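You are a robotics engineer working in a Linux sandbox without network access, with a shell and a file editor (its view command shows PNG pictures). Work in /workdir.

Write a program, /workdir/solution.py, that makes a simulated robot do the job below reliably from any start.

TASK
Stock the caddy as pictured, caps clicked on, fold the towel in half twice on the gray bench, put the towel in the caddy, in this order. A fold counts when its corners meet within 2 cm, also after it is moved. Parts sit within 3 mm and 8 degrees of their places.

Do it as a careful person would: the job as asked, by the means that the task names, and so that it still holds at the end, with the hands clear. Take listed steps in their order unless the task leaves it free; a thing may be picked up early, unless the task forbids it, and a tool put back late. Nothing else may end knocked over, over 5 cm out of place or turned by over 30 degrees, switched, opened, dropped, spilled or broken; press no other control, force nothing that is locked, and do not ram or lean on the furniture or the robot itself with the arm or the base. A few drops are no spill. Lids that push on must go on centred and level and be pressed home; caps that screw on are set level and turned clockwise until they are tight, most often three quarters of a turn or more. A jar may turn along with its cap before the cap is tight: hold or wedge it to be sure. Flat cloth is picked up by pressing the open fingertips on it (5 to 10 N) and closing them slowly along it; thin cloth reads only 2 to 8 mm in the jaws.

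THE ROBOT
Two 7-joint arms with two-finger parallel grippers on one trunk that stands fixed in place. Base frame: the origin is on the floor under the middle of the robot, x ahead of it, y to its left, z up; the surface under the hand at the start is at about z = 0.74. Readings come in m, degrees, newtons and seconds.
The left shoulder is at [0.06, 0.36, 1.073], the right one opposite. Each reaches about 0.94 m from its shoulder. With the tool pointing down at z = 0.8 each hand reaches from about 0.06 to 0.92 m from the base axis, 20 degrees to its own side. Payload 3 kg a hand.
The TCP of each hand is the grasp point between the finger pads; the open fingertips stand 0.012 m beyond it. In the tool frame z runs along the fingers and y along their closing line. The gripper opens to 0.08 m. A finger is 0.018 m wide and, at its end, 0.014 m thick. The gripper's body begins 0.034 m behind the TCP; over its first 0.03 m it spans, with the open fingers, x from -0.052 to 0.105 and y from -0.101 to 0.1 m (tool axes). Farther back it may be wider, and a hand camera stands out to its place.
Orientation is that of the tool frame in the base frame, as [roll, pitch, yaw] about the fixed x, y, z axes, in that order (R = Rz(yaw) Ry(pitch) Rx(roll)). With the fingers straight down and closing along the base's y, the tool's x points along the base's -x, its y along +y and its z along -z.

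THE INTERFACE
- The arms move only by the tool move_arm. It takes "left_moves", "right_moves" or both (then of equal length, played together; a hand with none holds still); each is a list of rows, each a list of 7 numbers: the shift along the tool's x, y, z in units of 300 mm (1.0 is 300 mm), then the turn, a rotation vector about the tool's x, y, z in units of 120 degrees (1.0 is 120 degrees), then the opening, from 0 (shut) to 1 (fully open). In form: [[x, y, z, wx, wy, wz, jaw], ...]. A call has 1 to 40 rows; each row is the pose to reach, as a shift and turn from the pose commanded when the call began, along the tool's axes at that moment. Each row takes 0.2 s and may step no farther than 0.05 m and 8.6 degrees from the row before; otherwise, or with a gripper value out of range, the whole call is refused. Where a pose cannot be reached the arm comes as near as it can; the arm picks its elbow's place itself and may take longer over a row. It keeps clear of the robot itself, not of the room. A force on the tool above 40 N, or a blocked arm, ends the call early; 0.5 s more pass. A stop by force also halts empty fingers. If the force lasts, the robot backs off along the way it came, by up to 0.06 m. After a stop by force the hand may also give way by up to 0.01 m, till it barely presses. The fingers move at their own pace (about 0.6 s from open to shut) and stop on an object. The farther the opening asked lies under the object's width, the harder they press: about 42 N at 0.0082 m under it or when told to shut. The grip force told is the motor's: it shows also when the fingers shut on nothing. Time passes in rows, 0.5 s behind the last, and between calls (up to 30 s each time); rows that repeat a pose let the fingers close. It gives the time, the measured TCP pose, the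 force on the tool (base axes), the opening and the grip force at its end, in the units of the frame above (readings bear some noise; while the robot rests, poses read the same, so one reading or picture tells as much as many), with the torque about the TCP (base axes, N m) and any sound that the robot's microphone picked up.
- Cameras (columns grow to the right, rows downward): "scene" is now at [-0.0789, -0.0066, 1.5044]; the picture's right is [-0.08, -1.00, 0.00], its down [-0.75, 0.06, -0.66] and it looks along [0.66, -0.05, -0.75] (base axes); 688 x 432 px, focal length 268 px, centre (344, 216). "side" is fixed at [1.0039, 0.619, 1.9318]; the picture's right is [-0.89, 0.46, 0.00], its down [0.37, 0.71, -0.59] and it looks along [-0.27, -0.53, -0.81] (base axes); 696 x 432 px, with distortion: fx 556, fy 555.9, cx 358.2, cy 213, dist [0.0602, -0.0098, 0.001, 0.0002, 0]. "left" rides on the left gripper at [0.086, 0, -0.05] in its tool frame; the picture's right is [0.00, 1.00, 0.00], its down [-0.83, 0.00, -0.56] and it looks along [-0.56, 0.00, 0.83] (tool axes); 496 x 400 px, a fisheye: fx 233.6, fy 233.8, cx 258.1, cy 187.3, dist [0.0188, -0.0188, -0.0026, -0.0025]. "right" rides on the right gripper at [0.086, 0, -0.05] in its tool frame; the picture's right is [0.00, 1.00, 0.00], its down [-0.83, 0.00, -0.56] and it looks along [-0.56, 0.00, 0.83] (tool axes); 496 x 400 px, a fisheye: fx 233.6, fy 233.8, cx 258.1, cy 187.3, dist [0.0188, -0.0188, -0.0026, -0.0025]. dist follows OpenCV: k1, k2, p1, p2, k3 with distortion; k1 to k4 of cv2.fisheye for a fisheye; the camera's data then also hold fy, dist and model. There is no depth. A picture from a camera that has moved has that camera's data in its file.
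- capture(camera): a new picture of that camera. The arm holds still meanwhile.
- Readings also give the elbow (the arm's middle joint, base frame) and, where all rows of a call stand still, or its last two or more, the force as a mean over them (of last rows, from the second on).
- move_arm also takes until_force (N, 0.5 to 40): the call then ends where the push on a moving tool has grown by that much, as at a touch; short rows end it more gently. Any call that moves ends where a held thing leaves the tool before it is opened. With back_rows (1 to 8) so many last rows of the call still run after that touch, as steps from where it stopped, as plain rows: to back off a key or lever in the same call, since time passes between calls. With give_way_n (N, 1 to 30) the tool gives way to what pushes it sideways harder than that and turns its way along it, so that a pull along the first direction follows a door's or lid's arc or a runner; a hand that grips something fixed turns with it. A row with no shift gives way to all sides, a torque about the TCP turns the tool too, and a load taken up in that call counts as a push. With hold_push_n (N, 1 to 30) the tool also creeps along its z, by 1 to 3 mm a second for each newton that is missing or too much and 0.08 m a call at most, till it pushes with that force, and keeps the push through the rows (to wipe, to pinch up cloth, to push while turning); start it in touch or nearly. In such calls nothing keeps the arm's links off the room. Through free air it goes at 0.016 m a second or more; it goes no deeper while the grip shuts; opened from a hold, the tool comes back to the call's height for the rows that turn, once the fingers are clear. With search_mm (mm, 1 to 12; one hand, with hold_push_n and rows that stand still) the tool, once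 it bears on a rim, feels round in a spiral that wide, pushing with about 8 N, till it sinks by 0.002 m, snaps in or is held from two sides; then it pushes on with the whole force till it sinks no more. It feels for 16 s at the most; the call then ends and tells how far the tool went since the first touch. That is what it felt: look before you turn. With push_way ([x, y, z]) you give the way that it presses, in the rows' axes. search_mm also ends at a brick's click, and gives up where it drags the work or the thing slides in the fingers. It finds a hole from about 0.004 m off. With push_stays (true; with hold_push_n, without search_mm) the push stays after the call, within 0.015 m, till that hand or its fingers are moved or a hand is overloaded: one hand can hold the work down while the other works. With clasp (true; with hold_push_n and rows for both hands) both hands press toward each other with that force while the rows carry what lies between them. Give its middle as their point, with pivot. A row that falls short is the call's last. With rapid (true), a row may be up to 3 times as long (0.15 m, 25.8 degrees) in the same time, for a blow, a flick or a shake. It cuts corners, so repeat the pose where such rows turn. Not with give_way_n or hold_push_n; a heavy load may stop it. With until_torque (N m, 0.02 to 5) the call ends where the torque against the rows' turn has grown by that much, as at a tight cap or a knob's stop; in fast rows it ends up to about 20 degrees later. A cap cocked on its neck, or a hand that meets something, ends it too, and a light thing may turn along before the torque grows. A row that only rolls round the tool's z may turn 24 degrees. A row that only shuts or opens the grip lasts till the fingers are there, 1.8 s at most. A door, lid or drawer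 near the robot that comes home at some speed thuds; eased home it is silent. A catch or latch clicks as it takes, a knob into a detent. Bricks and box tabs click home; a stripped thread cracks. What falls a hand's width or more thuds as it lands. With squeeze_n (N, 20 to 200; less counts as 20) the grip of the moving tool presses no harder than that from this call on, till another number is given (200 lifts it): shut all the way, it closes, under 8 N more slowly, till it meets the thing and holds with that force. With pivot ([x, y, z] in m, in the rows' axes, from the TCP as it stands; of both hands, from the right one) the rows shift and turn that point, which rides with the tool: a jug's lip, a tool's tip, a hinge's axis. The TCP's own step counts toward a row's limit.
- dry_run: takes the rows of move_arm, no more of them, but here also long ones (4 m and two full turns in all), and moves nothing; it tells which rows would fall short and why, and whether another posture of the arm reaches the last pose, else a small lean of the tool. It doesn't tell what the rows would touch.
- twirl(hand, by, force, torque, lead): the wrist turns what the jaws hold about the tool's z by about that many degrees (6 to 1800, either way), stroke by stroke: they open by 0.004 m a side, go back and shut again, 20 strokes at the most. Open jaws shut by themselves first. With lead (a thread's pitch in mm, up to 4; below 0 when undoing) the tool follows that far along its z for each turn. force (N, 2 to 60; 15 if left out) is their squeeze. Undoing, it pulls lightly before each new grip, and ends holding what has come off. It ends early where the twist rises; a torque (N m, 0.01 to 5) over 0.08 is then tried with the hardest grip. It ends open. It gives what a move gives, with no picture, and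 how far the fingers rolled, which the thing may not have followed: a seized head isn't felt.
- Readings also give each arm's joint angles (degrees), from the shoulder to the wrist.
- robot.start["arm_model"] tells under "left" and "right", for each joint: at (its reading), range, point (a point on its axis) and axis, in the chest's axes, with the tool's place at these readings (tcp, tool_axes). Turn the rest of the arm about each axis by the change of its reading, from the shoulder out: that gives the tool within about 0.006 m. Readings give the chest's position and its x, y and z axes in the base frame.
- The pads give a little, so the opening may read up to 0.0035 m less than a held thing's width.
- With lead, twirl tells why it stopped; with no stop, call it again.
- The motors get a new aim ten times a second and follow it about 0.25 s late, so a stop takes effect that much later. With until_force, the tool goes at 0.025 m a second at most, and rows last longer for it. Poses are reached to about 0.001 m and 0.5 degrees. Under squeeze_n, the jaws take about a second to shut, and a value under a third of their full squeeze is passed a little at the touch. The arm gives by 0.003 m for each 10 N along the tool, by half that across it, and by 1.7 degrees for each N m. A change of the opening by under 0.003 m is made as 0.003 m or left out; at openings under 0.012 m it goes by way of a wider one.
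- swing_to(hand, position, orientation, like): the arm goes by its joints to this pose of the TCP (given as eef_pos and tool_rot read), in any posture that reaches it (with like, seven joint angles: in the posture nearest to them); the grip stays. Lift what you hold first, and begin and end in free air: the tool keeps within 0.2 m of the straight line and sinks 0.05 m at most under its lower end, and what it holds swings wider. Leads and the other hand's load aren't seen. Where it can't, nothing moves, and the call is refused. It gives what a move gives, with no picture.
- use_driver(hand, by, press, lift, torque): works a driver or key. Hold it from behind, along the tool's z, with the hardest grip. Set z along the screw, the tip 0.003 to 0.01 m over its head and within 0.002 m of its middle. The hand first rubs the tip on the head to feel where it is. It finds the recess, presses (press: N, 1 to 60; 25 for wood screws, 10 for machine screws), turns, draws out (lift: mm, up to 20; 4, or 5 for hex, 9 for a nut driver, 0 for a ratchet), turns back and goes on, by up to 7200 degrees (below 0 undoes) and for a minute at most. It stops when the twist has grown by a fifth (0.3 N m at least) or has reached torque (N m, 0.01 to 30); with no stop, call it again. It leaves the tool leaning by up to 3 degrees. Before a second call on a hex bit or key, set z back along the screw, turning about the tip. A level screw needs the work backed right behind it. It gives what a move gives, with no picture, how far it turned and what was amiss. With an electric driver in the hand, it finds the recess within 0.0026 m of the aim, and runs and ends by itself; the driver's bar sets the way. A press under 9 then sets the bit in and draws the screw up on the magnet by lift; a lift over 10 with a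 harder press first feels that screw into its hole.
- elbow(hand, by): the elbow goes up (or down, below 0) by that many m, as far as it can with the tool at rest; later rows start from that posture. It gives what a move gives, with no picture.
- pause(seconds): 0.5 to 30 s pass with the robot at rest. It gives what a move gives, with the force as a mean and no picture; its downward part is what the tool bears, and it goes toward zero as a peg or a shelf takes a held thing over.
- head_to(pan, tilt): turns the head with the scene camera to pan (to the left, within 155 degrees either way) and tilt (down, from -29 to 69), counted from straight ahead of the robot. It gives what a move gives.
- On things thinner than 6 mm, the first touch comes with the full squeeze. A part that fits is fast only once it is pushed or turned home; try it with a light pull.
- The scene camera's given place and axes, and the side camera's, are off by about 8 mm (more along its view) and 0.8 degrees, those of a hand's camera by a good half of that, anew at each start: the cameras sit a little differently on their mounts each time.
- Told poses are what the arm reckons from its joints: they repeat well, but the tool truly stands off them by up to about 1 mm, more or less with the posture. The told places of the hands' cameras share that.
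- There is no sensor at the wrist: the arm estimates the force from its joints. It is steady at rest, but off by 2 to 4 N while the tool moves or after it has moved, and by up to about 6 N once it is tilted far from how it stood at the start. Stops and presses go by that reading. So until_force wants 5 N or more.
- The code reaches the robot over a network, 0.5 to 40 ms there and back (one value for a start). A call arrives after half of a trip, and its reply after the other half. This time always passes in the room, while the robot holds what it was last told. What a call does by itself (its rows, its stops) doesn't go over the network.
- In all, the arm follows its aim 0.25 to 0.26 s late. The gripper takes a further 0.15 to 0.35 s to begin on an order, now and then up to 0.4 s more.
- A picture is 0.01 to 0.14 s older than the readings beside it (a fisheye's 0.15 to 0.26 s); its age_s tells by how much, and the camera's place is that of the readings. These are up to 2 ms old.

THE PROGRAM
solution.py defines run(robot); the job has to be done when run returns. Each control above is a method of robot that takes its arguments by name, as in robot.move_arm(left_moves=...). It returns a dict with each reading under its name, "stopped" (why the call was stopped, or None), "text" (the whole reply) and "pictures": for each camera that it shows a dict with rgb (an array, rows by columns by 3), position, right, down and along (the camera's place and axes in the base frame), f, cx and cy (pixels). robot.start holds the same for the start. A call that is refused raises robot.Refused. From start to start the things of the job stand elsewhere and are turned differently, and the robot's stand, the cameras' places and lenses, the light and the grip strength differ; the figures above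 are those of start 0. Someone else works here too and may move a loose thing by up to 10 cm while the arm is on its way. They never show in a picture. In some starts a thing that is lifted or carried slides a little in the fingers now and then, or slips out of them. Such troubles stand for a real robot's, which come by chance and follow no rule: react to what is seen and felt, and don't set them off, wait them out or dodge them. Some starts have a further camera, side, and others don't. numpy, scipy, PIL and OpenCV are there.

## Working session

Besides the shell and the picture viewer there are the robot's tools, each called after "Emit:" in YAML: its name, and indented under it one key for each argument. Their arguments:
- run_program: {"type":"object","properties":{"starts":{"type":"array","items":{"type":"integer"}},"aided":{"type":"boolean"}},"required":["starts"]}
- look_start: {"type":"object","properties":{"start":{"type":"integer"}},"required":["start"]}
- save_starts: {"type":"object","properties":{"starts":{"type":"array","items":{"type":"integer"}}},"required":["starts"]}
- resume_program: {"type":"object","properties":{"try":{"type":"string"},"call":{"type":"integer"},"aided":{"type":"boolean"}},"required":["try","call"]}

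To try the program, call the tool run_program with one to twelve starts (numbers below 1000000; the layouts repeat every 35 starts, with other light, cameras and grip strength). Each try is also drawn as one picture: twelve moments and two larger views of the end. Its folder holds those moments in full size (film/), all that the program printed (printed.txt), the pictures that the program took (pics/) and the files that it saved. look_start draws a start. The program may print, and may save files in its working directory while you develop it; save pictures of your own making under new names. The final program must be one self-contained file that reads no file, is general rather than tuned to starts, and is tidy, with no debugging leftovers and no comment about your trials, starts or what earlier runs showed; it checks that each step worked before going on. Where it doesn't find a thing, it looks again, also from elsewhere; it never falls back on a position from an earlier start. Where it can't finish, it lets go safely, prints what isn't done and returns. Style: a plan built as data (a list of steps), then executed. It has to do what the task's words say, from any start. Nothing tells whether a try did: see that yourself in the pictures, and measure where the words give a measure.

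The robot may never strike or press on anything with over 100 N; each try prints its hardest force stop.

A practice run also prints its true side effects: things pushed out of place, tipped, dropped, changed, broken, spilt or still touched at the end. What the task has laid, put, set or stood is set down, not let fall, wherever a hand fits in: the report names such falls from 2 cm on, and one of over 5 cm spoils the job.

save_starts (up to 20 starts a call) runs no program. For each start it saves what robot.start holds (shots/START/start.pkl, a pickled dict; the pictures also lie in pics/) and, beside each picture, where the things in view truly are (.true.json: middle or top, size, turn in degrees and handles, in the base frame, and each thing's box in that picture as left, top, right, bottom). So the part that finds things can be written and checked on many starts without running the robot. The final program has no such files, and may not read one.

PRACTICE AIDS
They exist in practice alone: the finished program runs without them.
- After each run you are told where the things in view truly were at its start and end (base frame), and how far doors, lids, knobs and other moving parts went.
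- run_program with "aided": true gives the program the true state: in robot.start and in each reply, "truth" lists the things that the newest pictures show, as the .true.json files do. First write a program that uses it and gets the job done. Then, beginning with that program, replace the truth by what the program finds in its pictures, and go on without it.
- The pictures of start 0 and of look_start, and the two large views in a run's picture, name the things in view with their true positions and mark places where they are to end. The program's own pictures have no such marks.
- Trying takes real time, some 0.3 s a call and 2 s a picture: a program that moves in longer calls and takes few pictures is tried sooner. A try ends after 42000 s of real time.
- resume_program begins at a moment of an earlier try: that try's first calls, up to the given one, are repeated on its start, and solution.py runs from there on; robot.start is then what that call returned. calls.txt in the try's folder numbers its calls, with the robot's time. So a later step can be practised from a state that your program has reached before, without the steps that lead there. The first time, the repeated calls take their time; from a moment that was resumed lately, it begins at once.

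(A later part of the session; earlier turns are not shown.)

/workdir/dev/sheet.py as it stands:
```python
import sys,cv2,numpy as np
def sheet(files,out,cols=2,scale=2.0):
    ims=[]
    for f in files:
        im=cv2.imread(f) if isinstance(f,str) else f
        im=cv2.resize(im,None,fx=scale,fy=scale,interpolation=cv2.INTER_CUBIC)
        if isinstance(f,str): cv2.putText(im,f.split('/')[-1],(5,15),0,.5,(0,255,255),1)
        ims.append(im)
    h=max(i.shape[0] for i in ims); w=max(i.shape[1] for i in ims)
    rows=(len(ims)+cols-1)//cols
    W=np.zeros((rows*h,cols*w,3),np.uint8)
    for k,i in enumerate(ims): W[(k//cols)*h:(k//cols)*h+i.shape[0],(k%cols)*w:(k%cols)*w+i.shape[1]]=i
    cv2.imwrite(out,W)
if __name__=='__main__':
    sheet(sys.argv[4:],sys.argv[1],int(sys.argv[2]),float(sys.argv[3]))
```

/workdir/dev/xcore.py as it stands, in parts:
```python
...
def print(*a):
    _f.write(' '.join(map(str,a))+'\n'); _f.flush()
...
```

```bash
mkdir -p /workdir/src && cd /workdir && cat > src/a_geom.py <<'E'
"""Stock the caddy, fold the towel in half twice on the bench and lay it in the caddy."""
import itertools

import cv2
import numpy as np
from scipy import ndimage, optimize
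from scipy.spatial.transform import Rotation

X, Y, Z = np.eye(3)
HANDS = ("left", "right")
SIDE = {"left": 1, "right": -1}


# ---------------------------------------------------------------- geometry

def unit(v):
    v = np.asarray(v, float)
    return v / np.linalg.norm(v, axis=-1, keepdims=True)


def norm(v):
    return np.linalg.norm(v, axis=-1)


def level(v):
    """The horizontal unit vector along v."""
    return unit([v[0], v[1], 0.0])


def at_height(p, z):
    return np.array([p[0], p[1], z])


def turn(axis, degrees):
    return Rotation.from_rotvec(np.asarray(axis, float) * degrees, degrees=True).as_matrix()


def heading(degrees):
    return np.array([np.cos(np.radians(degrees)), np.sin(np.radians(degrees)), 0.0])


def bearing(v):
    return np.degrees(np.arctan2(v[1], v[0]))


def wrap(degrees, period=360.0):
    return (degrees + period / 2) % period - period / 2


def pose(p, rot):
    t = np.eye(4)
    t[:3, :3], t[:3, 3] = rot, p
    return t


def shifted(t, by):
    return pose(t[:3, 3] + by, t[:3, :3])


def inverse(t):
    return pose(-t[:3, :3].T @ t[:3, 3], t[:3, :3].T)


def apply(t, points):
    return np.asarray(points) @ t[:3, :3].T + t[:3, 3]


def down(yaw=0.0):
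    """Fingers straight down; at yaw 0 they close along y and the camera is on the robot's side."""
    return turn(Z, yaw) @ np.diag([-1.0, 1.0, -1.0])


def angle_between(a, b):
    return np.degrees(Rotation.from_matrix(a[:3, :3].T @ b[:3, :3]).magnitude())


def blend(a, b, s):
    spin = Rotation.from_matrix(a[:3, :3].T @ b[:3, :3]).as_rotvec()
    return pose(a[:3, 3] + (b[:3, 3] - a[:3, 3]) * s, a[:3, :3] @ Rotation.from_rotvec(spin * s).as_matrix())


class Arm:
    """Kinematics of one arm, for many postures at once; angles in radians."""

    def __init__(self, start, hand):
        model = start["arm_model"][hand]
        chest = pose(start["chest position"], np.array(start["chest axes"]).T)
        self.hand = hand
        self.zero = np.radians(model["at"])
        self.low, self.high = np.radians(model["range"]).T
        self.points = apply(chest, model["point"])
        self.axes = unit(np.array(model["axis"]) @ chest[:3, :3].T)
        self.tool = chest @ pose(model["tcp"], np.array(model["tool_axes"]).T)
        self.cross = np.array([np.cross(np.eye(3), a) for a in self.axes])
        self.base = self.points[0]

    def forward(self, q):
        """Tool rotations and places, and each joint's axis and point."""
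        d = q - self.zero
        rot, pos = np.tile(np.eye(3), (len(q), 1, 1)), np.zeros((len(q), 3))
        axes, points = [], []
        for i, k in enumerate(self.cross):
            axes.append(rot @ self.axes[i])
            points.append(rot @ self.points[i] + pos)
            step = np.eye(3) + np.sin(d[:, i, None, None]) * k + (1 - np.cos(d[:, i, None, None])) * (k @ k)
            rot = rot @ step
            pos = points[-1] - rot @ self.points[i]
        return rot @ self.tool[:3, :3], rot @ self.tool[:3, 3] + pos, np.stack(axes, 1), np.stack(points, 1)

    def seed(self, targets):
        """Elbow-up postures that face the targets, with the last joint turned to suit."""
        wrist = targets[:, :3, 3] - 0.2 * targets[:, :3, 2] - self.base
        q = np.tile(np.radians([0.0, 25, 0, 110, 0, 45, 0]), (len(targets), 1))
        q[:, 0] = np.arctan2(wrist[:, 1], wrist[:, 0]) * self.axes[0, 2]
        rot, _, axes, _ = self.forward(q)
        want, have, spin = targets[:, :3, 0], rot[:, :, 0], axes[:, 6]
        roll = np.arctan2(np.sum(np.cross(have, want) * spin, 1), np.sum(have * want, 1))
        middle = (self.low[6] + self.high[6]) / 2
        q[:, 6] = wrap(roll - middle, 2 * np.pi) + middle
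        return q

    def solve(self, targets, q=None, rounds=30):
        """Elbow-up postures for the targets, and the room (degrees) each leaves to the joints' ends."""
        targets = np.asarray(targets).reshape(-1, 4, 4)
        q = self.seed(targets) if q is None else np.array(np.broadcast_to(q, (len(targets), 7)))
        for i in range(rounds + 1):
            rot, pos, axes, points = self.forward(q)
            spin = Rotation.from_matrix(targets[:, :3, :3] @ rot.transpose(0, 2, 1)).as_rotvec()
            error = np.hstack([targets[:, :3, 3] - pos, 0.3 * spin])
            if i == rounds:
                break
            jac = np.concatenate([np.cross(axes, pos[:, None] - points), 0.3 * axes], 2).transpose(0, 2, 1)
            jt = jac.transpose(0, 2, 1)
            inv = jt @ np.linalg.inv(jac @ jt + 2e-4 * np.eye(6))
            wish = np.zeros_like(q)
            if i < rounds - 6:
                wish[:, 2] = -0.5 * q[:, 2]
            step = wish + (inv @ (error - (jac @ wish[..., None])[..., 0])[..., None])[..., 0]
            q = q + step * np.minimum(1, 0.4 / (np.abs(step).max(1, keepdims=True) + 1e-9))
        room = np.minimum(q - self.low, self.high - q)
        room[:, 3] = np.minimum(room[:, 3], q[:, 3] - np.radians(30))
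        return q, np.where(norm(error) < 0.001, np.degrees(room.min(1)), -1000 * norm(error))
E
cat > dev/t_kin.py <<'E'
import sys,pickle,time; sys.path.insert(0,'/workdir/src')
from a_geom import *
np.set_printoptions(precision=3,suppress=True,linewidth=200)
d=pickle.load(open('/workdir/shots/21/start.pkl','rb'))
A={h:Arm(d,h) for h in HANDS}
def caps(h,q):
    R,p,ax,pt=A[h].forward(q[None]); R,p,ax,pt=R[0],p[0],ax[0],pt[0]
    f=ax[4]*np.sign(ax[4]@(pt[4]-pt[3])); w=pt[4]; a6=ax[5]; z=R[:,2]
    T=lambda v:p+R@np.array(v)
    return [('upper',pt[0],pt[3],.07),('elbow',pt[3]-.06*ax[3],pt[3]+.06*ax[3],.06),('fore',w-.33*f,w-.21*f,.06),('fore2',w-.2*f+.07*a6,w+.085*a6,.045),
      ('w6',w+.06*a6,w-.01*a6,.055),('w7',p-.25*z,p-.13*z,.048),('w67',w,p-.207*z,.045),('hand',T([0,-.07,-.065]),T([0,.07,-.065]),.033),('cam',T([0,0,-.06]),T([.085,0,-.055]),.02)]
def segd(a,b,c,e):
    s=np.linspace(0,1,12)[:,None]; P=a+(b-a)*s; Q=c+(e-c)*s
    return norm(P[:,None]-Q[None]).min()
def gap(ql,qr):
    return min((round(segd(a,b,c,e)-r-s,3),n,m) for n,a,b,r in caps('left',ql) for m,c,e,s in caps('right',qr))
if __name__=='__main__':
    print('016/55',gap(np.radians([60.3,34,-10.5,125.9,-15.6,14.1,67.7]),np.radians([24.9,37.2,5,113.5,4.2,40.2,-154.7])))
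    print('016/125',gap(np.radians([5.9,56.7,39.8,93.3,-32.4,53.4,-122.5]),np.radians([26.7,26.7,4.9,139.4,-63.5,8.8,93.0])))
    print('016/90',gap(np.radians([-92.2,-40.3,148.1,125.3,34.4,16.3,31.1]),np.radians([21.8,37.3,8.4,113.7,1.0,40.0,-152.1])))
    for tx,ty in[(.467,-.07),(.467,-.27),(.567,-.07),(.567,-.27),(.667,-.07),(.667,-.17)]:
      for name,ang in[('far=right',0),('far=left',180),('side',90),('45 farR',45),('45 farL',135)]:
        o=[]
        for off in(-.13,.13):
          for z in(.755,.88):
            e=heading(-ang) # from left hand to right hand
            if ang==180: e=-X
            c=np.array([tx-.05,ty,z])+np.cross(Z,e)*off
            a=18; s=.125
            TL=pose(c-e*s/2,turn(np.cross(Z,e),-a)@down(bearing(e))); TR=pose(c+e*s/2,turn(np.cross(Z,e),a)@down(bearing(-e)))
            ql,rl=A['left'].solve(TL); qr,rr=A['right'].solve(TR)
            o.append((gap(ql[0],qr[0]),int(rl[0]),int(rr[0])))
        print(tx,ty,name,min(x[0] for x in o),min(x[1] for x in o),min(x[2] for x in o))
E
python dev/t_kin.py
```

```text
016/55 (np.float64(-0.01), 'w7', 'fore2')
016/125 (np.float64(0.059), 'w6', 'w7')
016/90 (np.float64(-0.011), 'w7', 'fore2')
0.467 -0.07 far=right (np.float64(-0.026), 'fore2', 'fore2') 17 39
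0.467 -0.07 far=left (np.float64(0.054), 'w6', 'w6') 40 1
0.467 -0.07 side (np.float64(0.042), 'w6', 'fore2') 17 0
0.467 -0.07 45 farR (np.float64(0.049), 'w7', 'fore2') 20 13
0.467 -0.07 45 farL (np.float64(0.082), 'w6', 'w7') 25 8
0.467 -0.27 far=right (np.float64(-0.037), 'fore2', 'fore2') 1 25
0.467 -0.27 far=left (np.float64(0.052), 'hand', 'hand') -96 -10
0.467 -0.27 side (np.float64(0.049), 'w7', 'fore2') 36 -11
0.467 -0.27 45 farR (np.float64(0.048), 'w7', 'fore2') 36 12
0.467 -0.27 45 farL (np.float64(0.069), 'w6', 'fore2') -33 -16
0.567 -0.07 far=right (np.float64(-0.004), 'fore2', 'fore2') 27 39
0.567 -0.07 far=left (np.float64(0.065), 'fore', 'w7') -11 13
0.567 -0.07 side (np.float64(0.056), 'w6', 'fore2') 28 14
0.567 -0.07 45 farR (np.float64(0.049), 'w7', 'fore2') 29 31
0.567 -0.07 45 farL (np.float64(0.089), 'w6', 'w7') 27 16
0.567 -0.27 far=right (np.float64(-0.011), 'fore2', 'fore2') -34 25
0.567 -0.27 far=left (np.float64(0.017), 'hand', 'hand') -148 7
0.567 -0.27 side (np.float64(0.055), 'w7', 'fore2') 22 7
0.567 -0.27 45 farR (np.float64(0.045), 'w7', 'fore2') 43 30
0.567 -0.27 45 farL (np.float64(0.062), 'w7', 'fore2') -96 3
0.667 -0.07 far=right (np.float64(-0.021), 'w7', 'fore2') 36 -3
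0.667 -0.07 far=left (np.float64(0.033), 'fore', 'w7') -80 24
0.667 -0.07 side (np.float64(0.035), 'w6', 'fore2') 34 30
0.667 -0.07 45 farR (np.float64(0.048), 'w7', 'fore2') 36 8
0.667 -0.07 45 farL (np.float64(0.072), 'w6', 'fore2') -55 25
0.667 -0.17 far=right (np.float64(-0.012), 'w7', 'fore2') 9 32
0.667 -0.17 far=left (np.float64(0.004), 'hand', 'hand') -141 20
0.667 -0.17 side (np.float64(0.049), 'w7', 'fore2') -2 25
0.667 -0.17 45 farR (np.float64(0.043), 'w7', 'fore2') 47 32
0.667 -0.17 45 farL (np.float64(0.071), 'w6', 'fore2') -106 19
```

View /workdir/runs/016_start55/film/07_49s.png

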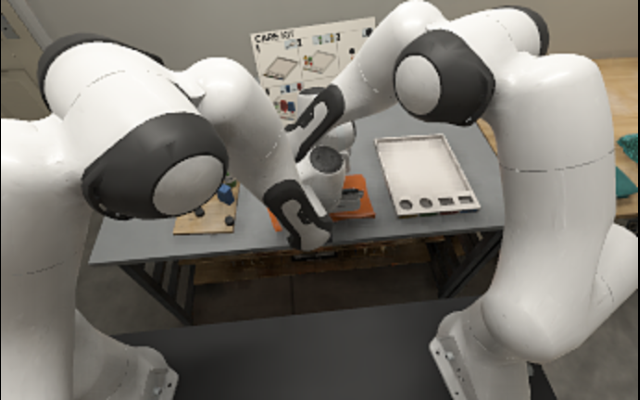

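```bash
cd /workdir; cat dev/xcore.py; cat dev/xcloth.py
```

```text
import numpy as np, time, pickle, cv2
from scipy.spatial.transform import Rotation as Rot
np.set_printoptions(precision=4,suppress=True,linewidth=200)
def pose(p,R):
    T=np.eye(4);T[:3,:3]=R;T[:3,3]=p;return T
_f=open('log.txt','w')
def print(*a):
    _f.write(' '.join(map(str,a))+'\n'); _f.flush()
DOWN=np.diag([-1.,1,-1])
def Rz(a): return Rot.from_euler('z',a,degrees=True).as_matrix()
def Ry(a): return Rot.from_euler('y',a,degrees=True).as_matrix()
def Rx(a): return Rot.from_euler('x',a,degrees=True).as_matrix()
def blend(A,B,t):
    rv=Rot.from_matrix(A[:3,:3].T@B[:3,:3]).as_rotvec()
    return pose(A[:3,3]+(B[:3,3]-A[:3,3])*t,A[:3,:3]@Rot.from_rotvec(rv*t).as_matrix())
def ang(A,B): return np.degrees(Rot.from_matrix(A[:3,:3].T@B[:3,:3]).magnitude())
class Bot:
    def __init__(s,robot):
        s.r=robot; s.last=robot.start; s.log=[]
        s.cmd={h:s.meas(h) for h in('left','right')}; s.jaw={h:min(1,s.last[h+'_gripper_width']/.08) for h in('left','right')}
    def meas(s,h):
        return pose(s.last[h+'_eef_pos'],Rot.from_euler('xyz',s.last[h+'_tool_rot'],degrees=True).as_matrix())
    def rows(s,h,Ts,jaws):
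        A=np.linalg.inv(s.cmd[h]); out=[]
        for T,j in zip(Ts,jaws):
            D=A@T
            out.append([*map(float,D[:3,3]/.3),*map(float,Rot.from_matrix(D[:3,:3]).as_rotvec(degrees=True)/120),float(j)])
        return out
    def go(s,paths,jaw=None,step=.04,n=None,ramp=False,quiet=True,**kw):
        paths={h:(p if isinstance(p,list) else [p]) for h,p in paths.items()}
        m=len(next(iter(paths.values()))); tr={h:[] for h in paths}; prev=dict(s.cmd)
        for i in range(m):
            k=n or int(max(max(1,np.ceil(np.linalg.norm(p[i][:3,3]-prev[h][:3,3])/step),np.ceil(ang(p[i],prev[h])/8)) for h,p in paths.items()))
            for h,p in paths.items():
                tr[h]+=[blend(prev[h],p[i],(j+1)/k) for j in range(k)]; prev[h]=p[i]
        N=len(tr[h]); J={h:(np.linspace(s.jaw[h],jaw,N+1)[1:] if ramp else [s.jaw[h] if jaw is None else jaw]*N) for h in paths}
        for a in range(0,N,40):
            s.last=s.r.move_arm(**{h+'_moves':s.rows(h,tr[h][a:a+40],J[h][a:a+40]) for h in paths},**kw)
            for h in paths:
                s.jaw[h]=J[h][a:a+40][-1]; T=tr[h][a:a+40][-1]; M=s.meas(h)
                s.cmd[h]=M if s.last['stopped'] or 'hold_push_n' in kw or np.linalg.norm(M[:3,3]-T[:3,3])>.004 else T
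            if s.last['stopped']: break
        if not quiet:
          for h in paths:
            print('go',h,paths[h][-1][:3,3],'n',N,'->',s.last[h+'_eef_pos'],s.last[h+'_tool_rot'],'F',s.last[h+'_force'],'w',s.last[h+'_gripper_width'],s.last[h+'_gripper_force'],str(s.last['stopped'])[:90],'t',s.last['time'])
        ex=[l for l in s.last['text'].split('\n') if not l.startswith(('time','left_','right_','chest','head','stop')) and 'joints allow' not in l]
        if ex: print('   ',ex)
        s.log.append(s.last)
        return s.last
    def up(s,hs,dz,**kw): return s.go({h:pose(s.cmd[h][:3,3]+[0,0,dz],s.cmd[h][:3,:3]) for h in hs},**kw)
    def cap(s,c):
        r=s.r.capture(camera=c); s.log.append(r); return r
    def towel(s,c='side'):
        r=s.cap(c); t=[t for t in r['truth'] if t['name']=='towel']
        if t: s.tw=t[0]; return np.array(t[0]['own_corners'])
        if t: print('   towel',t[0]['own_corners'],t[0].get('top_z'),t[0].get('lies_open'),{k:v for k,v in t[0].items() if k not in('name','centre','corners','own_corners','top_z','lies_open','box')}); return np.array(t[0]['own_corners'])
    def save(s): pickle.dump([s.r.start]+s.log,open('log.pkl','wb'))
import os,json,itertools
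Z=np.array([0,0,1.])
def unit(v): v=np.array(v,float); return v/np.linalg.norm(v)
def at(p,z): return np.array([p[0],p[1],z])
def facing(y):
    "tool down, tool y along y"
    y=unit([y[0],y[1],0]); return np.column_stack([np.cross(y,-Z),y,-Z])
REC={}
def mm(v): return np.round(np.array(v)*1000).astype(int).tolist()
def gaps(b,tag):
    C=b.towel()
    if C is None: C=b.towel('scene')
    d=lambda i,j:np.round((C[i]-C[j])[:2]*1000).astype(int).tolist()
    mx=max(np.linalg.norm(C[i]-C[j]) for i,j in itertools.combinations(range(4),2))
    print('  ',tag,'03',d(0,3),'12',d(1,2),'01',d(0,1),'32',d(3,2),'max',round(mx*1000),'top',b.tw['top_z'],b.tw['lies_open'])
    REC[tag]=C.tolist(); return C
def touch(b,h,z=.742):
    T=b.cmd[h].copy(); T[2,3]=z
    b.go({h:T},step=.002,until_force=5)
def close(b,H,F,n,shift=None):
    for k in range(3):
        r=b.go({h:pose(b.cmd[h][:3,3]+(0 if shift is None else shift),b.cmd[h][:3,:3]) for h in H},n=n,jaw=0,ramp=True,hold_push_n=F)
        print('   pinch',[(r[h+'_gripper_width'],r[h+'_gripper_force'],r[h+'_eef_pos'][2]) for h in H],str(r['stopped'])[:70])
        if not r['stopped']: break
        for h in H: b.jaw[h]=min(1,r[h+'_gripper_width']/.08)
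        shift=None
def lay(b,H,way,travel,end_z,tilt,n=12,flat=.04,step=.025):
    way=np.array(way,float); S={h:b.cmd[h].copy() for h in H}; ax=np.cross([0,0,1],way)
    path={h:[] for h in H}
    for t in np.linspace(0,1,n+1)[1:]:
        u=min(1,t*travel/(travel-flat))
        for h in H:
            p=S[h][:3,3]+way*t*travel; p[2]=S[h][2,3]+(end_z-S[h][2,3])*u
            path[h].append(pose(p,Rot.from_rotvec(ax*tilt*u,degrees=True).as_matrix()@S[h][:3,:3]))
    b.go(path,step=step)
def letgo(b,H,way,Rs,fw=.03,jaw=1):
    way=np.array(way,float)
    b.go({h:pose(b.cmd[h][:3,3]+way*fw,b.cmd[h][:3,:3]) for h in H},n=6,jaw=jaw,ramp=True)
    b.go({h:pose(b.cmd[h][:3,3]+way*.01+[0,0,.08],Rs[h]) for h in H},step=.02)
def fold1(b,w=.045,F=6,iy=.05,tilt=15,zend=.775,travel=.24,bias=0,fw=.03,xs=.10,mix=0):
    H=('left','right'); sg={'left':1,'right':-1}
    C=b.towel('side'); c=C.mean(0)
    ey=unit(C[0]+C[3]-C[1]-C[2]); ex=unit(C[2]+C[3]-C[0]-C[1]); ey=unit(ey*(1-mix)+mix*np.cross(Z,ex)); ex=np.cross(ey,Z)
    P={h:c+ex*bias+ey*sg[h]*(.171-iy) for h in H}; R={h:facing(ex*sg[h]) for h in H}
    b.go({h:[pose(at(P[h],.92),R[h]),pose(at(P[h],.76),R[h])] for h in H},jaw=w/.08)
    for h in H: touch(b,h)
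    close(b,H,F,14); print('   moved',mm((b.towel()-C)@ex),b.tw['top_z'])
    b.go({h:pose(at(P[h],.935),R[h]) for h in H},step=.02)
    b.go({h:pose(at(P[h]+ex*xs,.925),R[h]) for h in H},step=.02)
    lay(b,H,-ex,travel,zend,tilt)
    letgo(b,H,-ex,R,fw); C=gaps(b,'f1')
    b.go({'left':pose([.45,.35,1.0],DOWN)})
    return C
def fold2(b,C,w=.08,dx=0,F=10,n=14,bias=0,tilt=15,zend=.78,travel=.24,fw=.03,pics=True):
    h='right'; H=[h]
    ey=unit((C[0]+C[3]-C[1]-C[2])*[1,1,0]); ex=np.cross(ey,Z); R=facing(ey)
    c=C.mean(0)+ex*(dx-.083)+ey*bias
    b.go({h:[pose(at(c,.86),R),pose(at(c,.772),R)]},jaw=w/.08); touch(b,h)
    close(b,H,F,n); print('   moved',mm((b.towel()-C)@ey),b.tw['top_z']); b.cap('right')
    b.go({h:pose(at(c,.95),R)},step=.02); print('   hang z',mm(b.towel()[:,2]),b.last[h+'_gripper_width']); b.cap('right')
    b.go({h:pose(at(c+ey*.12,.94),R)},step=.02)
    lay(b,H,-ey,travel,zend,tilt)
    letgo(b,H,-ey,{h:R},fw); C=gaps(b,'f2')
    m=C.mean(0)-ex*.083-ey*.083
    b.go({h:pose(at(m+ex*.03,.90),R)}); b.cap('right')
    return C,ex,ey
def start_no():
    import re
    m=re.search(r'start(\d+)',os.getcwd()); return int(m.group(1)) if m else None
def lean(axis,a): return Rot.from_rotvec(np.array(axis)*a,degrees=True).as_matrix()
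def fold2b(b,C,w=.048,F=16,n=14,bias=0,tilt=15,zend=.778,travel=.24,fw=.03,a=12,i0=.022,i1=.025,far='right',ys=.16):
    near='left' if far=='right' else 'right'; H=[near,far]
    ey=unit((C[0]+C[3]-C[1]-C[2])*[1,1,0]); ex=np.cross(ey,Z)
    c=C.mean(0)+ey*bias
    P={near:c-ex*(.163-i0),far:c-ex*i1}
    R={near:lean(ey,-a)@facing(ey),far:lean(ey,a)@facing(-ey)}
    sg=1 if far=='right' else -1
    b.go({far:pose(at(P[far]+ex*.05-ey*sg*.1,.95),facing(-ex*sg)),near:pose(at(P[near]+ey*sg*.25,.95),facing(ey))},jaw=w/.08)
    b.go({far:pose(at(P[far]+ex*.01,.81),R[far]),near:pose(at(P[near]+ey*sg*.25,.9),R[near])})
    b.go({near:[pose(at(P[near]-ex*.01,.81),R[near]),pose(at(P[near],.765),R[near])],far:[b.cmd[far],pose(at(P[far],.765),R[far])]})
    print('  q',b.last['left_joint angles'],b.last['right_joint angles'])
    for h in H: touch(b,h)
    close(b,H,F,n); print('   moved',mm((b.towel()-C)@ey),b.tw['top_z'])
    for h in H: b.cap(h)
    b.go({h:pose(at(P[h],.94),R[h]) for h in H},step=.02); print('   hang z',mm(b.towel()[:,2]),[b.last[h+'_gripper_width'] for h in H])
    for h in H: b.cap(h)
    b.go({h:pose(at(P[h]+ey*ys,.93),R[h]) for h in H},step=.02)
    lay(b,H,-ey,travel,zend,tilt); gaps(b,'held')
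    letgo(b,H,-ey,R,fw); C=gaps(b,'f2')
    b.go({near:pose(at(P[near]+ey*sg*.3,.98),facing(ey))})
    b.go({far:pose(at(C.mean(0)-ex*.11-ey*.083,.92),facing(-ey))}); b.cap(far)
    return C,ex,ey
def edge_pinch(b,h,E,out,R,reach=.041,w=.056,F=10,n=14,tip=1.5,z0=.768):
    "E point on the edge, out = outward normal; inner finger stays put"
    ax=np.cross(Z,out); R=lean(ax,tip)@R
    P=E-out*(reach-w/2)
    b.go({h:[pose(at(P,.84),R),pose(at(P,z0),R)]},jaw=w/.08); touch(b,h); print('   touch z',b.last[h+'_eef_pos'][2])
    Q=E-out*(reach-.002)
    for k in range(3):
        r=b.go({h:pose(at(Q,b.cmd[h][2,3]),R)},n=n,jaw=0,ramp=True,hold_push_n=F)
        print('   epinch',r[h+'_gripper_width'],r[h+'_gripper_force'],r[h+'_eef_pos'][2],r[h+'_force'],str(r['stopped'])[:70])
        if not r['stopped']: break
        b.jaw[h]=min(1,r[h+'_gripper_width']/.08)
    return Q
def fold2c(b,C,reach=.041,w=.056,F=10,tip=1.5,k=.7,tilt=20,zend=.772,short=.04,dx=0):
    h='right'
    ey=unit((C[0]+C[3]-C[1]-C[2])*[1,1,0]); ex=np.cross(ey,Z); R=facing(ey)
    A=(C[0]+C[3])/2-ex*(.083-dx); B=(C[1]+C[2])/2-ex*(.083-dx)
    Q=edge_pinch(b,h,A,ey,R,reach,w,F,tip=tip); print('   moved',mm((b.towel()-C)@ey),b.tw['top_z']); b.cap(h)
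    Eend=B+ey*short; mid=(Q+Eend)/2; rad=np.linalg.norm((Q-Eend)[:2])/2; z0=b.cmd[h][2,3]
    P=[pose(at(mid+ey*rad*np.cos(t),z0+(zend-z0)*t/np.pi+k*rad*np.sin(t)),lean(ex,tilt*t/np.pi)@R) for t in np.linspace(0,np.pi,17)[1:]]
    b.go({h:P[:8]},step=.02); print('   mid',mm(b.towel()-C),b.last[h+'_gripper_width']); b.cap(h)
    b.go({h:P[8:]},step=.02); gaps(b,'held'); b.cap(h)
    T=b.cmd[h]; b.go({h:T},n=4,jaw=.4,ramp=True)
    b.go({h:[pose(T[:3,3]-ey*.02+Z*.01,T[:3,:3]),pose(T[:3,3]-ey*.04+Z*.06,R)]},step=.01); C=gaps(b,'f2')
    b.go({h:pose(at(C.mean(0)-ex*.05+ey*.083,.90),R)},jaw=1); b.cap(h)
    return C,ex,ey
```

```bash
cd /workdir; cat src/a_geom.py; cat dev/t_kin.py; cat dev/xshow.py; cat dev/xzoom.py; tail -40 solution.py; ls runs | tail -20
```

```text
"""Stock the caddy, fold the towel in half twice on the bench and lay it in the caddy."""
import itertools

import cv2
import numpy as np
from scipy import ndimage, optimize
from scipy.spatial.transform import Rotation

X, Y, Z = np.eye(3)
HANDS = ("left", "right")
SIDE = {"left": 1, "right": -1}


# ---------------------------------------------------------------- geometry

def unit(v):
    v = np.asarray(v, float)
    return v / np.linalg.norm(v, axis=-1, keepdims=True)


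def norm(v):
    return np.linalg.norm(v, axis=-1)


def level(v):
    """The horizontal unit vector along v."""
    return unit([v[0], v[1], 0.0])


def at_height(p, z):
    return np.array([p[0], p[1], z])


def turn(axis, degrees):
    return Rotation.from_rotvec(np.asarray(axis, float) * degrees, degrees=True).as_matrix()


def heading(degrees):
    return np.array([np.cos(np.radians(degrees)), np.sin(np.radians(degrees)), 0.0])


def bearing(v):
    return np.degrees(np.arctan2(v[1], v[0]))


def wrap(degrees, period=360.0):
    return (degrees + period / 2) % period - period / 2


def pose(p, rot):
    t = np.eye(4)
    t[:3, :3], t[:3, 3] = rot, p
    return t


def shifted(t, by):
    return pose(t[:3, 3] + by, t[:3, :3])


def inverse(t):
    return pose(-t[:3, :3].T @ t[:3, 3], t[:3, :3].T)


def apply(t, points):
    return np.asarray(points) @ t[:3, :3].T + t[:3, 3]


def down(yaw=0.0):
    """Fingers straight down; at yaw 0 they close along y and the camera is on the robot's side."""
    return turn(Z, yaw) @ np.diag([-1.0, 1.0, -1.0])


def angle_between(a, b):
    return np.degrees(Rotation.from_matrix(a[:3, :3].T @ b[:3, :3]).magnitude())


def blend(a, b, s):
    spin = Rotation.from_matrix(a[:3, :3].T @ b[:3, :3]).as_rotvec()
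    return pose(a[:3, 3] + (b[:3, 3] - a[:3, 3]) * s, a[:3, :3] @ Rotation.from_rotvec(spin * s).as_matrix())


class Arm:
    """Kinematics of one arm, for many postures at once; angles in radians."""

    def __init__(self, start, hand):
        model = start["arm_model"][hand]
        chest = pose(start["chest position"], np.array(start["chest axes"]).T)
        self.hand = hand
        self.zero = np.radians(model["at"])
        self.low, self.high = np.radians(model["range"]).T
        self.points = apply(chest, model["point"])
        self.axes = unit(np.array(model["axis"]) @ chest[:3, :3].T)
        self.tool = chest @ pose(model["tcp"], np.array(model["tool_axes"]).T)
        self.cross = np.array([np.cross(np.eye(3), a) for a in self.axes])
        self.base = self.points[0]

    def forward(self, q):
        """Tool rotations and places, and each joint's axis and point."""
        d = q - self.zero
        rot, pos = np.tile(np.eye(3), (len(q), 1, 1)), np.zeros((len(q), 3))
        axes, points = [], []
        for i, k in enumerate(self.cross):
            axes.append(rot @ self.axes[i])
            points.append(rot @ self.points[i] + pos)
            step = np.eye(3) + np.sin(d[:, i, None, None]) * k + (1 - np.cos(d[:, i, None, None])) * (k @ k)
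            rot = rot @ step
            pos = points[-1] - rot @ self.points[i]
        return rot @ self.tool[:3, :3], rot @ self.tool[:3, 3] + pos, np.stack(axes, 1), np.stack(points, 1)

    def seed(self, targets):
        """Elbow-up postures that face the targets, with the last joint turned to suit."""
        wrist = targets[:, :3, 3] - 0.2 * targets[:, :3, 2] - self.base
        q = np.tile(np.radians([0.0, 25, 0, 110, 0, 45, 0]), (len(targets), 1))
        q[:, 0] = np.arctan2(wrist[:, 1], wrist[:, 0]) * self.axes[0, 2]
        rot, _, axes, _ = self.forward(q)
        want, have, spin = targets[:, :3, 0], rot[:, :, 0], axes[:, 6]
        roll = np.arctan2(np.sum(np.cross(have, want) * spin, 1), np.sum(have * want, 1))
        middle = (self.low[6] + self.high[6]) / 2
        q[:, 6] = wrap(roll - middle, 2 * np.pi) + middle
        return q

    def solve(self, targets, q=None, rounds=30):
        """Elbow-up postures for the targets, and the room (degrees) each leaves to the joints' ends."""
        targets = np.asarray(targets).reshape(-1, 4, 4)
        q = self.seed(targets) if q is None else np.array(np.broadcast_to(q, (len(targets), 7)))
        for i in range(rounds + 1):
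            rot, pos, axes, points = self.forward(q)
            spin = Rotation.from_matrix(targets[:, :3, :3] @ rot.transpose(0, 2, 1)).as_rotvec()
            error = np.hstack([targets[:, :3, 3] - pos, 0.3 * spin])
            if i == rounds:
                break
            jac = np.concatenate([np.cross(axes, pos[:, None] - points), 0.3 * axes], 2).transpose(0, 2, 1)
            jt = jac.transpose(0, 2, 1)
            inv = jt @ np.linalg.inv(jac @ jt + 2e-4 * np.eye(6))
            wish = np.zeros_like(q)
            if i < rounds - 6:
                wish[:, 2] = -0.5 * q[:, 2]
            step = wish + (inv @ (error - (jac @ wish[..., None])[..., 0])[..., None])[..., 0]
            q = q + step * np.minimum(1, 0.4 / (np.abs(step).max(1, keepdims=True) + 1e-9))
        room = np.minimum(q - self.low, self.high - q)
        room[:, 3] = np.minimum(room[:, 3], q[:, 3] - np.radians(30))
        return q, np.where(norm(error) < 0.001, np.degrees(room.min(1)), -1000 * norm(error))
import sys,pickle,time; sys.path.insert(0,'/workdir/src')
from a_geom import *
np.set_printoptions(precision=3,suppress=True,linewidth=200)
d=pickle.load(open('/workdir/shots/21/start.pkl','rb'))
A={h:Arm(d,h) for h in HANDS}
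def caps(h,q):
    R,p,ax,pt=A[h].forward(q[None]); R,p,ax,pt=R[0],p[0],ax[0],pt[0]
    f=ax[4]*np.sign(ax[4]@(pt[4]-pt[3])); w=pt[4]; a6=ax[5]; z=R[:,2]
    T=lambda v:p+R@np.array(v)
    return [('upper',pt[0],pt[3],.07),('elbow',pt[3]-.06*ax[3],pt[3]+.06*ax[3],.06),('fore',w-.33*f,w-.21*f,.06),('fore2',w-.2*f+.07*a6,w+.085*a6,.045),
      ('w6',w+.06*a6,w-.01*a6,.055),('w7',p-.25*z,p-.13*z,.048),('w67',w,p-.207*z,.045),('hand',T([0,-.07,-.065]),T([0,.07,-.065]),.033),('cam',T([0,0,-.06]),T([.085,0,-.055]),.02)]
def segd(a,b,c,e):
    s=np.linspace(0,1,12)[:,None]; P=a+(b-a)*s; Q=c+(e-c)*s
    return norm(P[:,None]-Q[None]).min()
def gap(ql,qr):
    return min((round(segd(a,b,c,e)-r-s,3),n,m) for n,a,b,r in caps('left',ql) for m,c,e,s in caps('right',qr))
if __name__=='__main__':
    print('016/55',gap(np.radians([60.3,34,-10.5,125.9,-15.6,14.1,67.7]),np.radians([24.9,37.2,5,113.5,4.2,40.2,-154.7])))
    print('016/125',gap(np.radians([5.9,56.7,39.8,93.3,-32.4,53.4,-122.5]),np.radians([26.7,26.7,4.9,139.4,-63.5,8.8,93.0])))
    print('016/90',gap(np.radians([-92.2,-40.3,148.1,125.3,34.4,16.3,31.1]),np.radians([21.8,37.3,8.4,113.7,1.0,40.0,-152.1])))
    for tx,ty in[(.467,-.07),(.467,-.27),(.567,-.07),(.567,-.27),(.667,-.07),(.667,-.17)]:
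      for name,ang in[('far=right',0),('far=left',180),('side',90),('45 farR',45),('45 farL',135)]:
        o=[]
        for off in(-.13,.13):
          for z in(.755,.88):
            e=heading(-ang) # from left hand to right hand
            if ang==180: e=-X
            c=np.array([tx-.05,ty,z])+np.cross(Z,e)*off
            a=18; s=.125
            TL=pose(c-e*s/2,turn(np.cross(Z,e),-a)@down(bearing(e))); TR=pose(c+e*s/2,turn(np.cross(Z,e),a)@down(bearing(-e)))
            ql,rl=A['left'].solve(TL); qr,rr=A['right'].solve(TR)
            o.append((gap(ql[0],qr[0]),int(rl[0]),int(rr[0])))
        print(tx,ty,name,min(x[0] for x in o),min(x[1] for x in o),min(x[2] for x in o))
import sys,glob,cv2,re
sys.path.insert(0,'/workdir/dev')
from sheet import sheet
runs=sorted(glob.glob('/workdir/runs/*'))[-int(sys.argv[1]):]
ims=[]
for R in runs:
    for l in open(R+'/log.txt'):
        l=re.sub(r'go (left|right) .*-> \[[^\]]*, ([0-9.]+)\] .*F (\[.*\]) w',r'\1 z\2 \3 w',l.rstrip())
        if len(sys.argv)>3 and l.startswith('   towel'): continue
        print(l[:150])
    for f in sorted(glob.glob(R+'/pics/*.png')):
        n=f.split('/')[-1]
        if n.startswith('000') or 'side' in n: continue
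        im=cv2.imread(f)
        if 'scene' in n: im=cv2.resize(im[60:300,200:498],(496,400),interpolation=cv2.INTER_CUBIC)
        cv2.putText(im,R.split('start')[-1]+' '+n[:3],(5,15),0,.5,(0,255,255),1)
        ims.append(im)
sheet(ims,'/workdir/dev/a.png',int(sys.argv[2]),4.0/int(sys.argv[2])*.9)
import sys,glob,cv2
sys.path.insert(0,'/workdir/dev')
from sheet import sheet
runs=sorted(glob.glob('/workdir/runs/*'))[-int(sys.argv[1]):]
ims=[]
for R in runs:
    print(open(R+'/log.txt').read())
    for f in sorted(glob.glob(R+'/pics/*.png')):
        n=f.split('/')[-1]
        if n.startswith('000') or 'side' in n or 'scene' in n: continue
        im=cv2.convertScaleAbs(cv2.imread(f)[150:370,175:345],alpha=1.3)
        cv2.putText(im,R.split('start')[-1]+' '+n[:3],(5,15),0,.4,(0,255,255),1); ims.append(im)
sheet(ims,'/workdir/dev/a.png',int(sys.argv[2]),1600/170/int(sys.argv[2]))
    close(b,H,F,n); print('   moved',mm((b.towel()-C)@ey),b.tw['top_z'])
    for h in H: b.cap(h)
    b.go({h:pose(at(P[h],.94),R[h]) for h in H},step=.02); print('   hang z',mm(b.towel()[:,2]),[b.last[h+'_gripper_width'] for h in H])
    for h in H: b.cap(h)
    b.go({h:pose(at(P[h]+ey*ys,.93),R[h]) for h in H},step=.02)
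    lay(b,H,-ey,travel,zend,tilt); gaps(b,'held')
    letgo(b,H,-ey,R,fw); C=gaps(b,'f2')
    b.go({near:pose(at(P[near]+ey*sg*.3,.98),facing(ey))})
    b.go({far:pose(at(C.mean(0)-ex*.11-ey*.083,.92),facing(-ey))}); b.cap(far)
    return C,ex,ey
def edge_pinch(b,h,E,out,R,reach=.041,w=.056,F=10,n=14,tip=1.5,z0=.768):
    "E point on the edge, out = outward normal; inner finger stays put"
    ax=np.cross(Z,out); R=lean(ax,tip)@R
    P=E-out*(reach-w/2)
    b.go({h:[pose(at(P,.84),R),pose(at(P,z0),R)]},jaw=w/.08); touch(b,h); print('   touch z',b.last[h+'_eef_pos'][2])
    Q=E-out*(reach-.002)
    for k in range(3):
        r=b.go({h:pose(at(Q,b.cmd[h][2,3]),R)},n=n,jaw=0,ramp=True,hold_push_n=F)
        print('   epinch',r[h+'_gripper_width'],r[h+'_gripper_force'],r[h+'_eef_pos'][2],r[h+'_force'],str(r['stopped'])[:70])
        if not r['stopped']: break
        b.jaw[h]=min(1,r[h+'_gripper_width']/.08)
    return Q
def fold2c(b,C,reach=.041,w=.056,F=10,tip=1.5,k=.7,tilt=20,zend=.772,short=.04,dx=0):
    h='right'
    ey=unit((C[0]+C[3]-C[1]-C[2])*[1,1,0]); ex=np.cross(ey,Z); R=facing(ey)
    A=(C[0]+C[3])/2-ex*(.083-dx); B=(C[1]+C[2])/2-ex*(.083-dx)
    Q=edge_pinch(b,h,A,ey,R,reach,w,F,tip=tip); print('   moved',mm((b.towel()-C)@ey),b.tw['top_z']); b.cap(h)
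    Eend=B+ey*short; mid=(Q+Eend)/2; rad=np.linalg.norm((Q-Eend)[:2])/2; z0=b.cmd[h][2,3]
    P=[pose(at(mid+ey*rad*np.cos(t),z0+(zend-z0)*t/np.pi+k*rad*np.sin(t)),lean(ex,tilt*t/np.pi)@R) for t in np.linspace(0,np.pi,17)[1:]]
    b.go({h:P[:8]},step=.02); print('   mid',mm(b.towel()-C),b.last[h+'_gripper_width']); b.cap(h)
    b.go({h:P[8:]},step=.02); gaps(b,'held'); b.cap(h)
    T=b.cmd[h]; b.go({h:T},n=4,jaw=.4,ramp=True)
    b.go({h:[pose(T[:3,3]-ey*.02+Z*.01,T[:3,:3]),pose(T[:3,3]-ey*.04+Z*.06,R)]},step=.01); C=gaps(b,'f2')
    b.go({h:pose(at(C.mean(0)-ex*.05+ey*.083,.90),R)},jaw=1); b.cap(h)
    return C,ex,ey
def run(robot):
    b=Bot(robot); s=start_no()
    p={56:dict(dx=.06,k=.9),91:dict(dx=.035,k=.9),126:dict(dx=.06,k=.5),161:dict(dx=.035,k=1.15,tilt=30,zend=.778)}[s]
    print('P',s,p)
    C=fold1(b); fold2c(b,C,tip=2.5,**p)
014_start90
015_start125
015_start126
015_start55
015_start56
015_start90
015_start91
016_start125
016_start55
016_start90
017_start125
017_start55
017_start90
018_start126
018_start56
018_start91
019_start126
019_start161
019_start56
019_start91
```

View /workdir/start0/pics/000_scene.png

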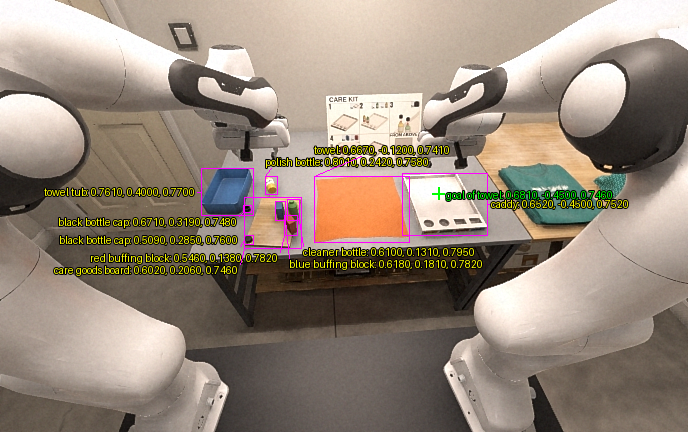

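```bash
cd /workdir; cat runs/019_start56/log.txt; ls runs/019_start56; python3 - <<'E'
import pickle,glob,json
import numpy as np
L=set()
for n in range(35):
    t=json.load(open(glob.glob(f'/workdir/shots/{n}/pics/*scene*.true.json')[0]))
    t=t if isinstance(t,list) else t.get('things',t)
    for o in t:
        if o['name']=='towel': L.add((round(o['centre'][0],3),round(o['centre'][1],3)))
print(sorted(L))
t=json.load(open(glob.glob(f'/workdir/shots/21/pics/*scene*.true.json')[0]))
for o in t: print(o)
E
```

```text
P 56 {'dx': 0.06, 'k': 0.9}
   pinch [(0.0021, 41.0, 0.7538), (0.0021, 41.2, 0.7537)] None
   moved [20, 22, -20, -22] 0.758
   f1 03 [-2, 9] 12 [-4, 6] 01 [-2, 343] 32 [-4, 340] max 349 top 0.757 0.54
   touch z 0.7539
   epinch 0.0041 8.4 0.7539 [-2.4, 3.2, 10.7] None
   moved [-38, 9, 7, -26] 0.774
   mid [[2, -174, 124], [3, 9, 0], [3, 7, -1], [1, -170, 155]] 0.0036
   held 03 [-2, 11] 12 [-4, 8] 01 [0, 35] 32 [-2, 32] max 57 top 0.791 0.27
   f2 03 [6, 31] 12 [-4, 8] 01 [-9, 4] 32 [-19, -19] max 35 top 0.778 0.27
calls.txt
film
film.png
log.txt
pics
printed.txt
solution.py
[(0.467, -0.27), (0.467, -0.22), (0.467, -0.17), (0.467, -0.12), (0.467, -0.07), (0.517, -0.27), (0.517, -0.221), (0.517, -0.22), (0.517, -0.12), (0.517, -0.071), (0.567, -0.27), (0.567, -0.221), (0.567, -0.22), (0.567, -0.17), (0.567, -0.07), (0.617, -0.121), (0.667, -0.171), (0.667, -0.17), (0.667, -0.12), (0.667, -0.07)]
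time_s
things
```

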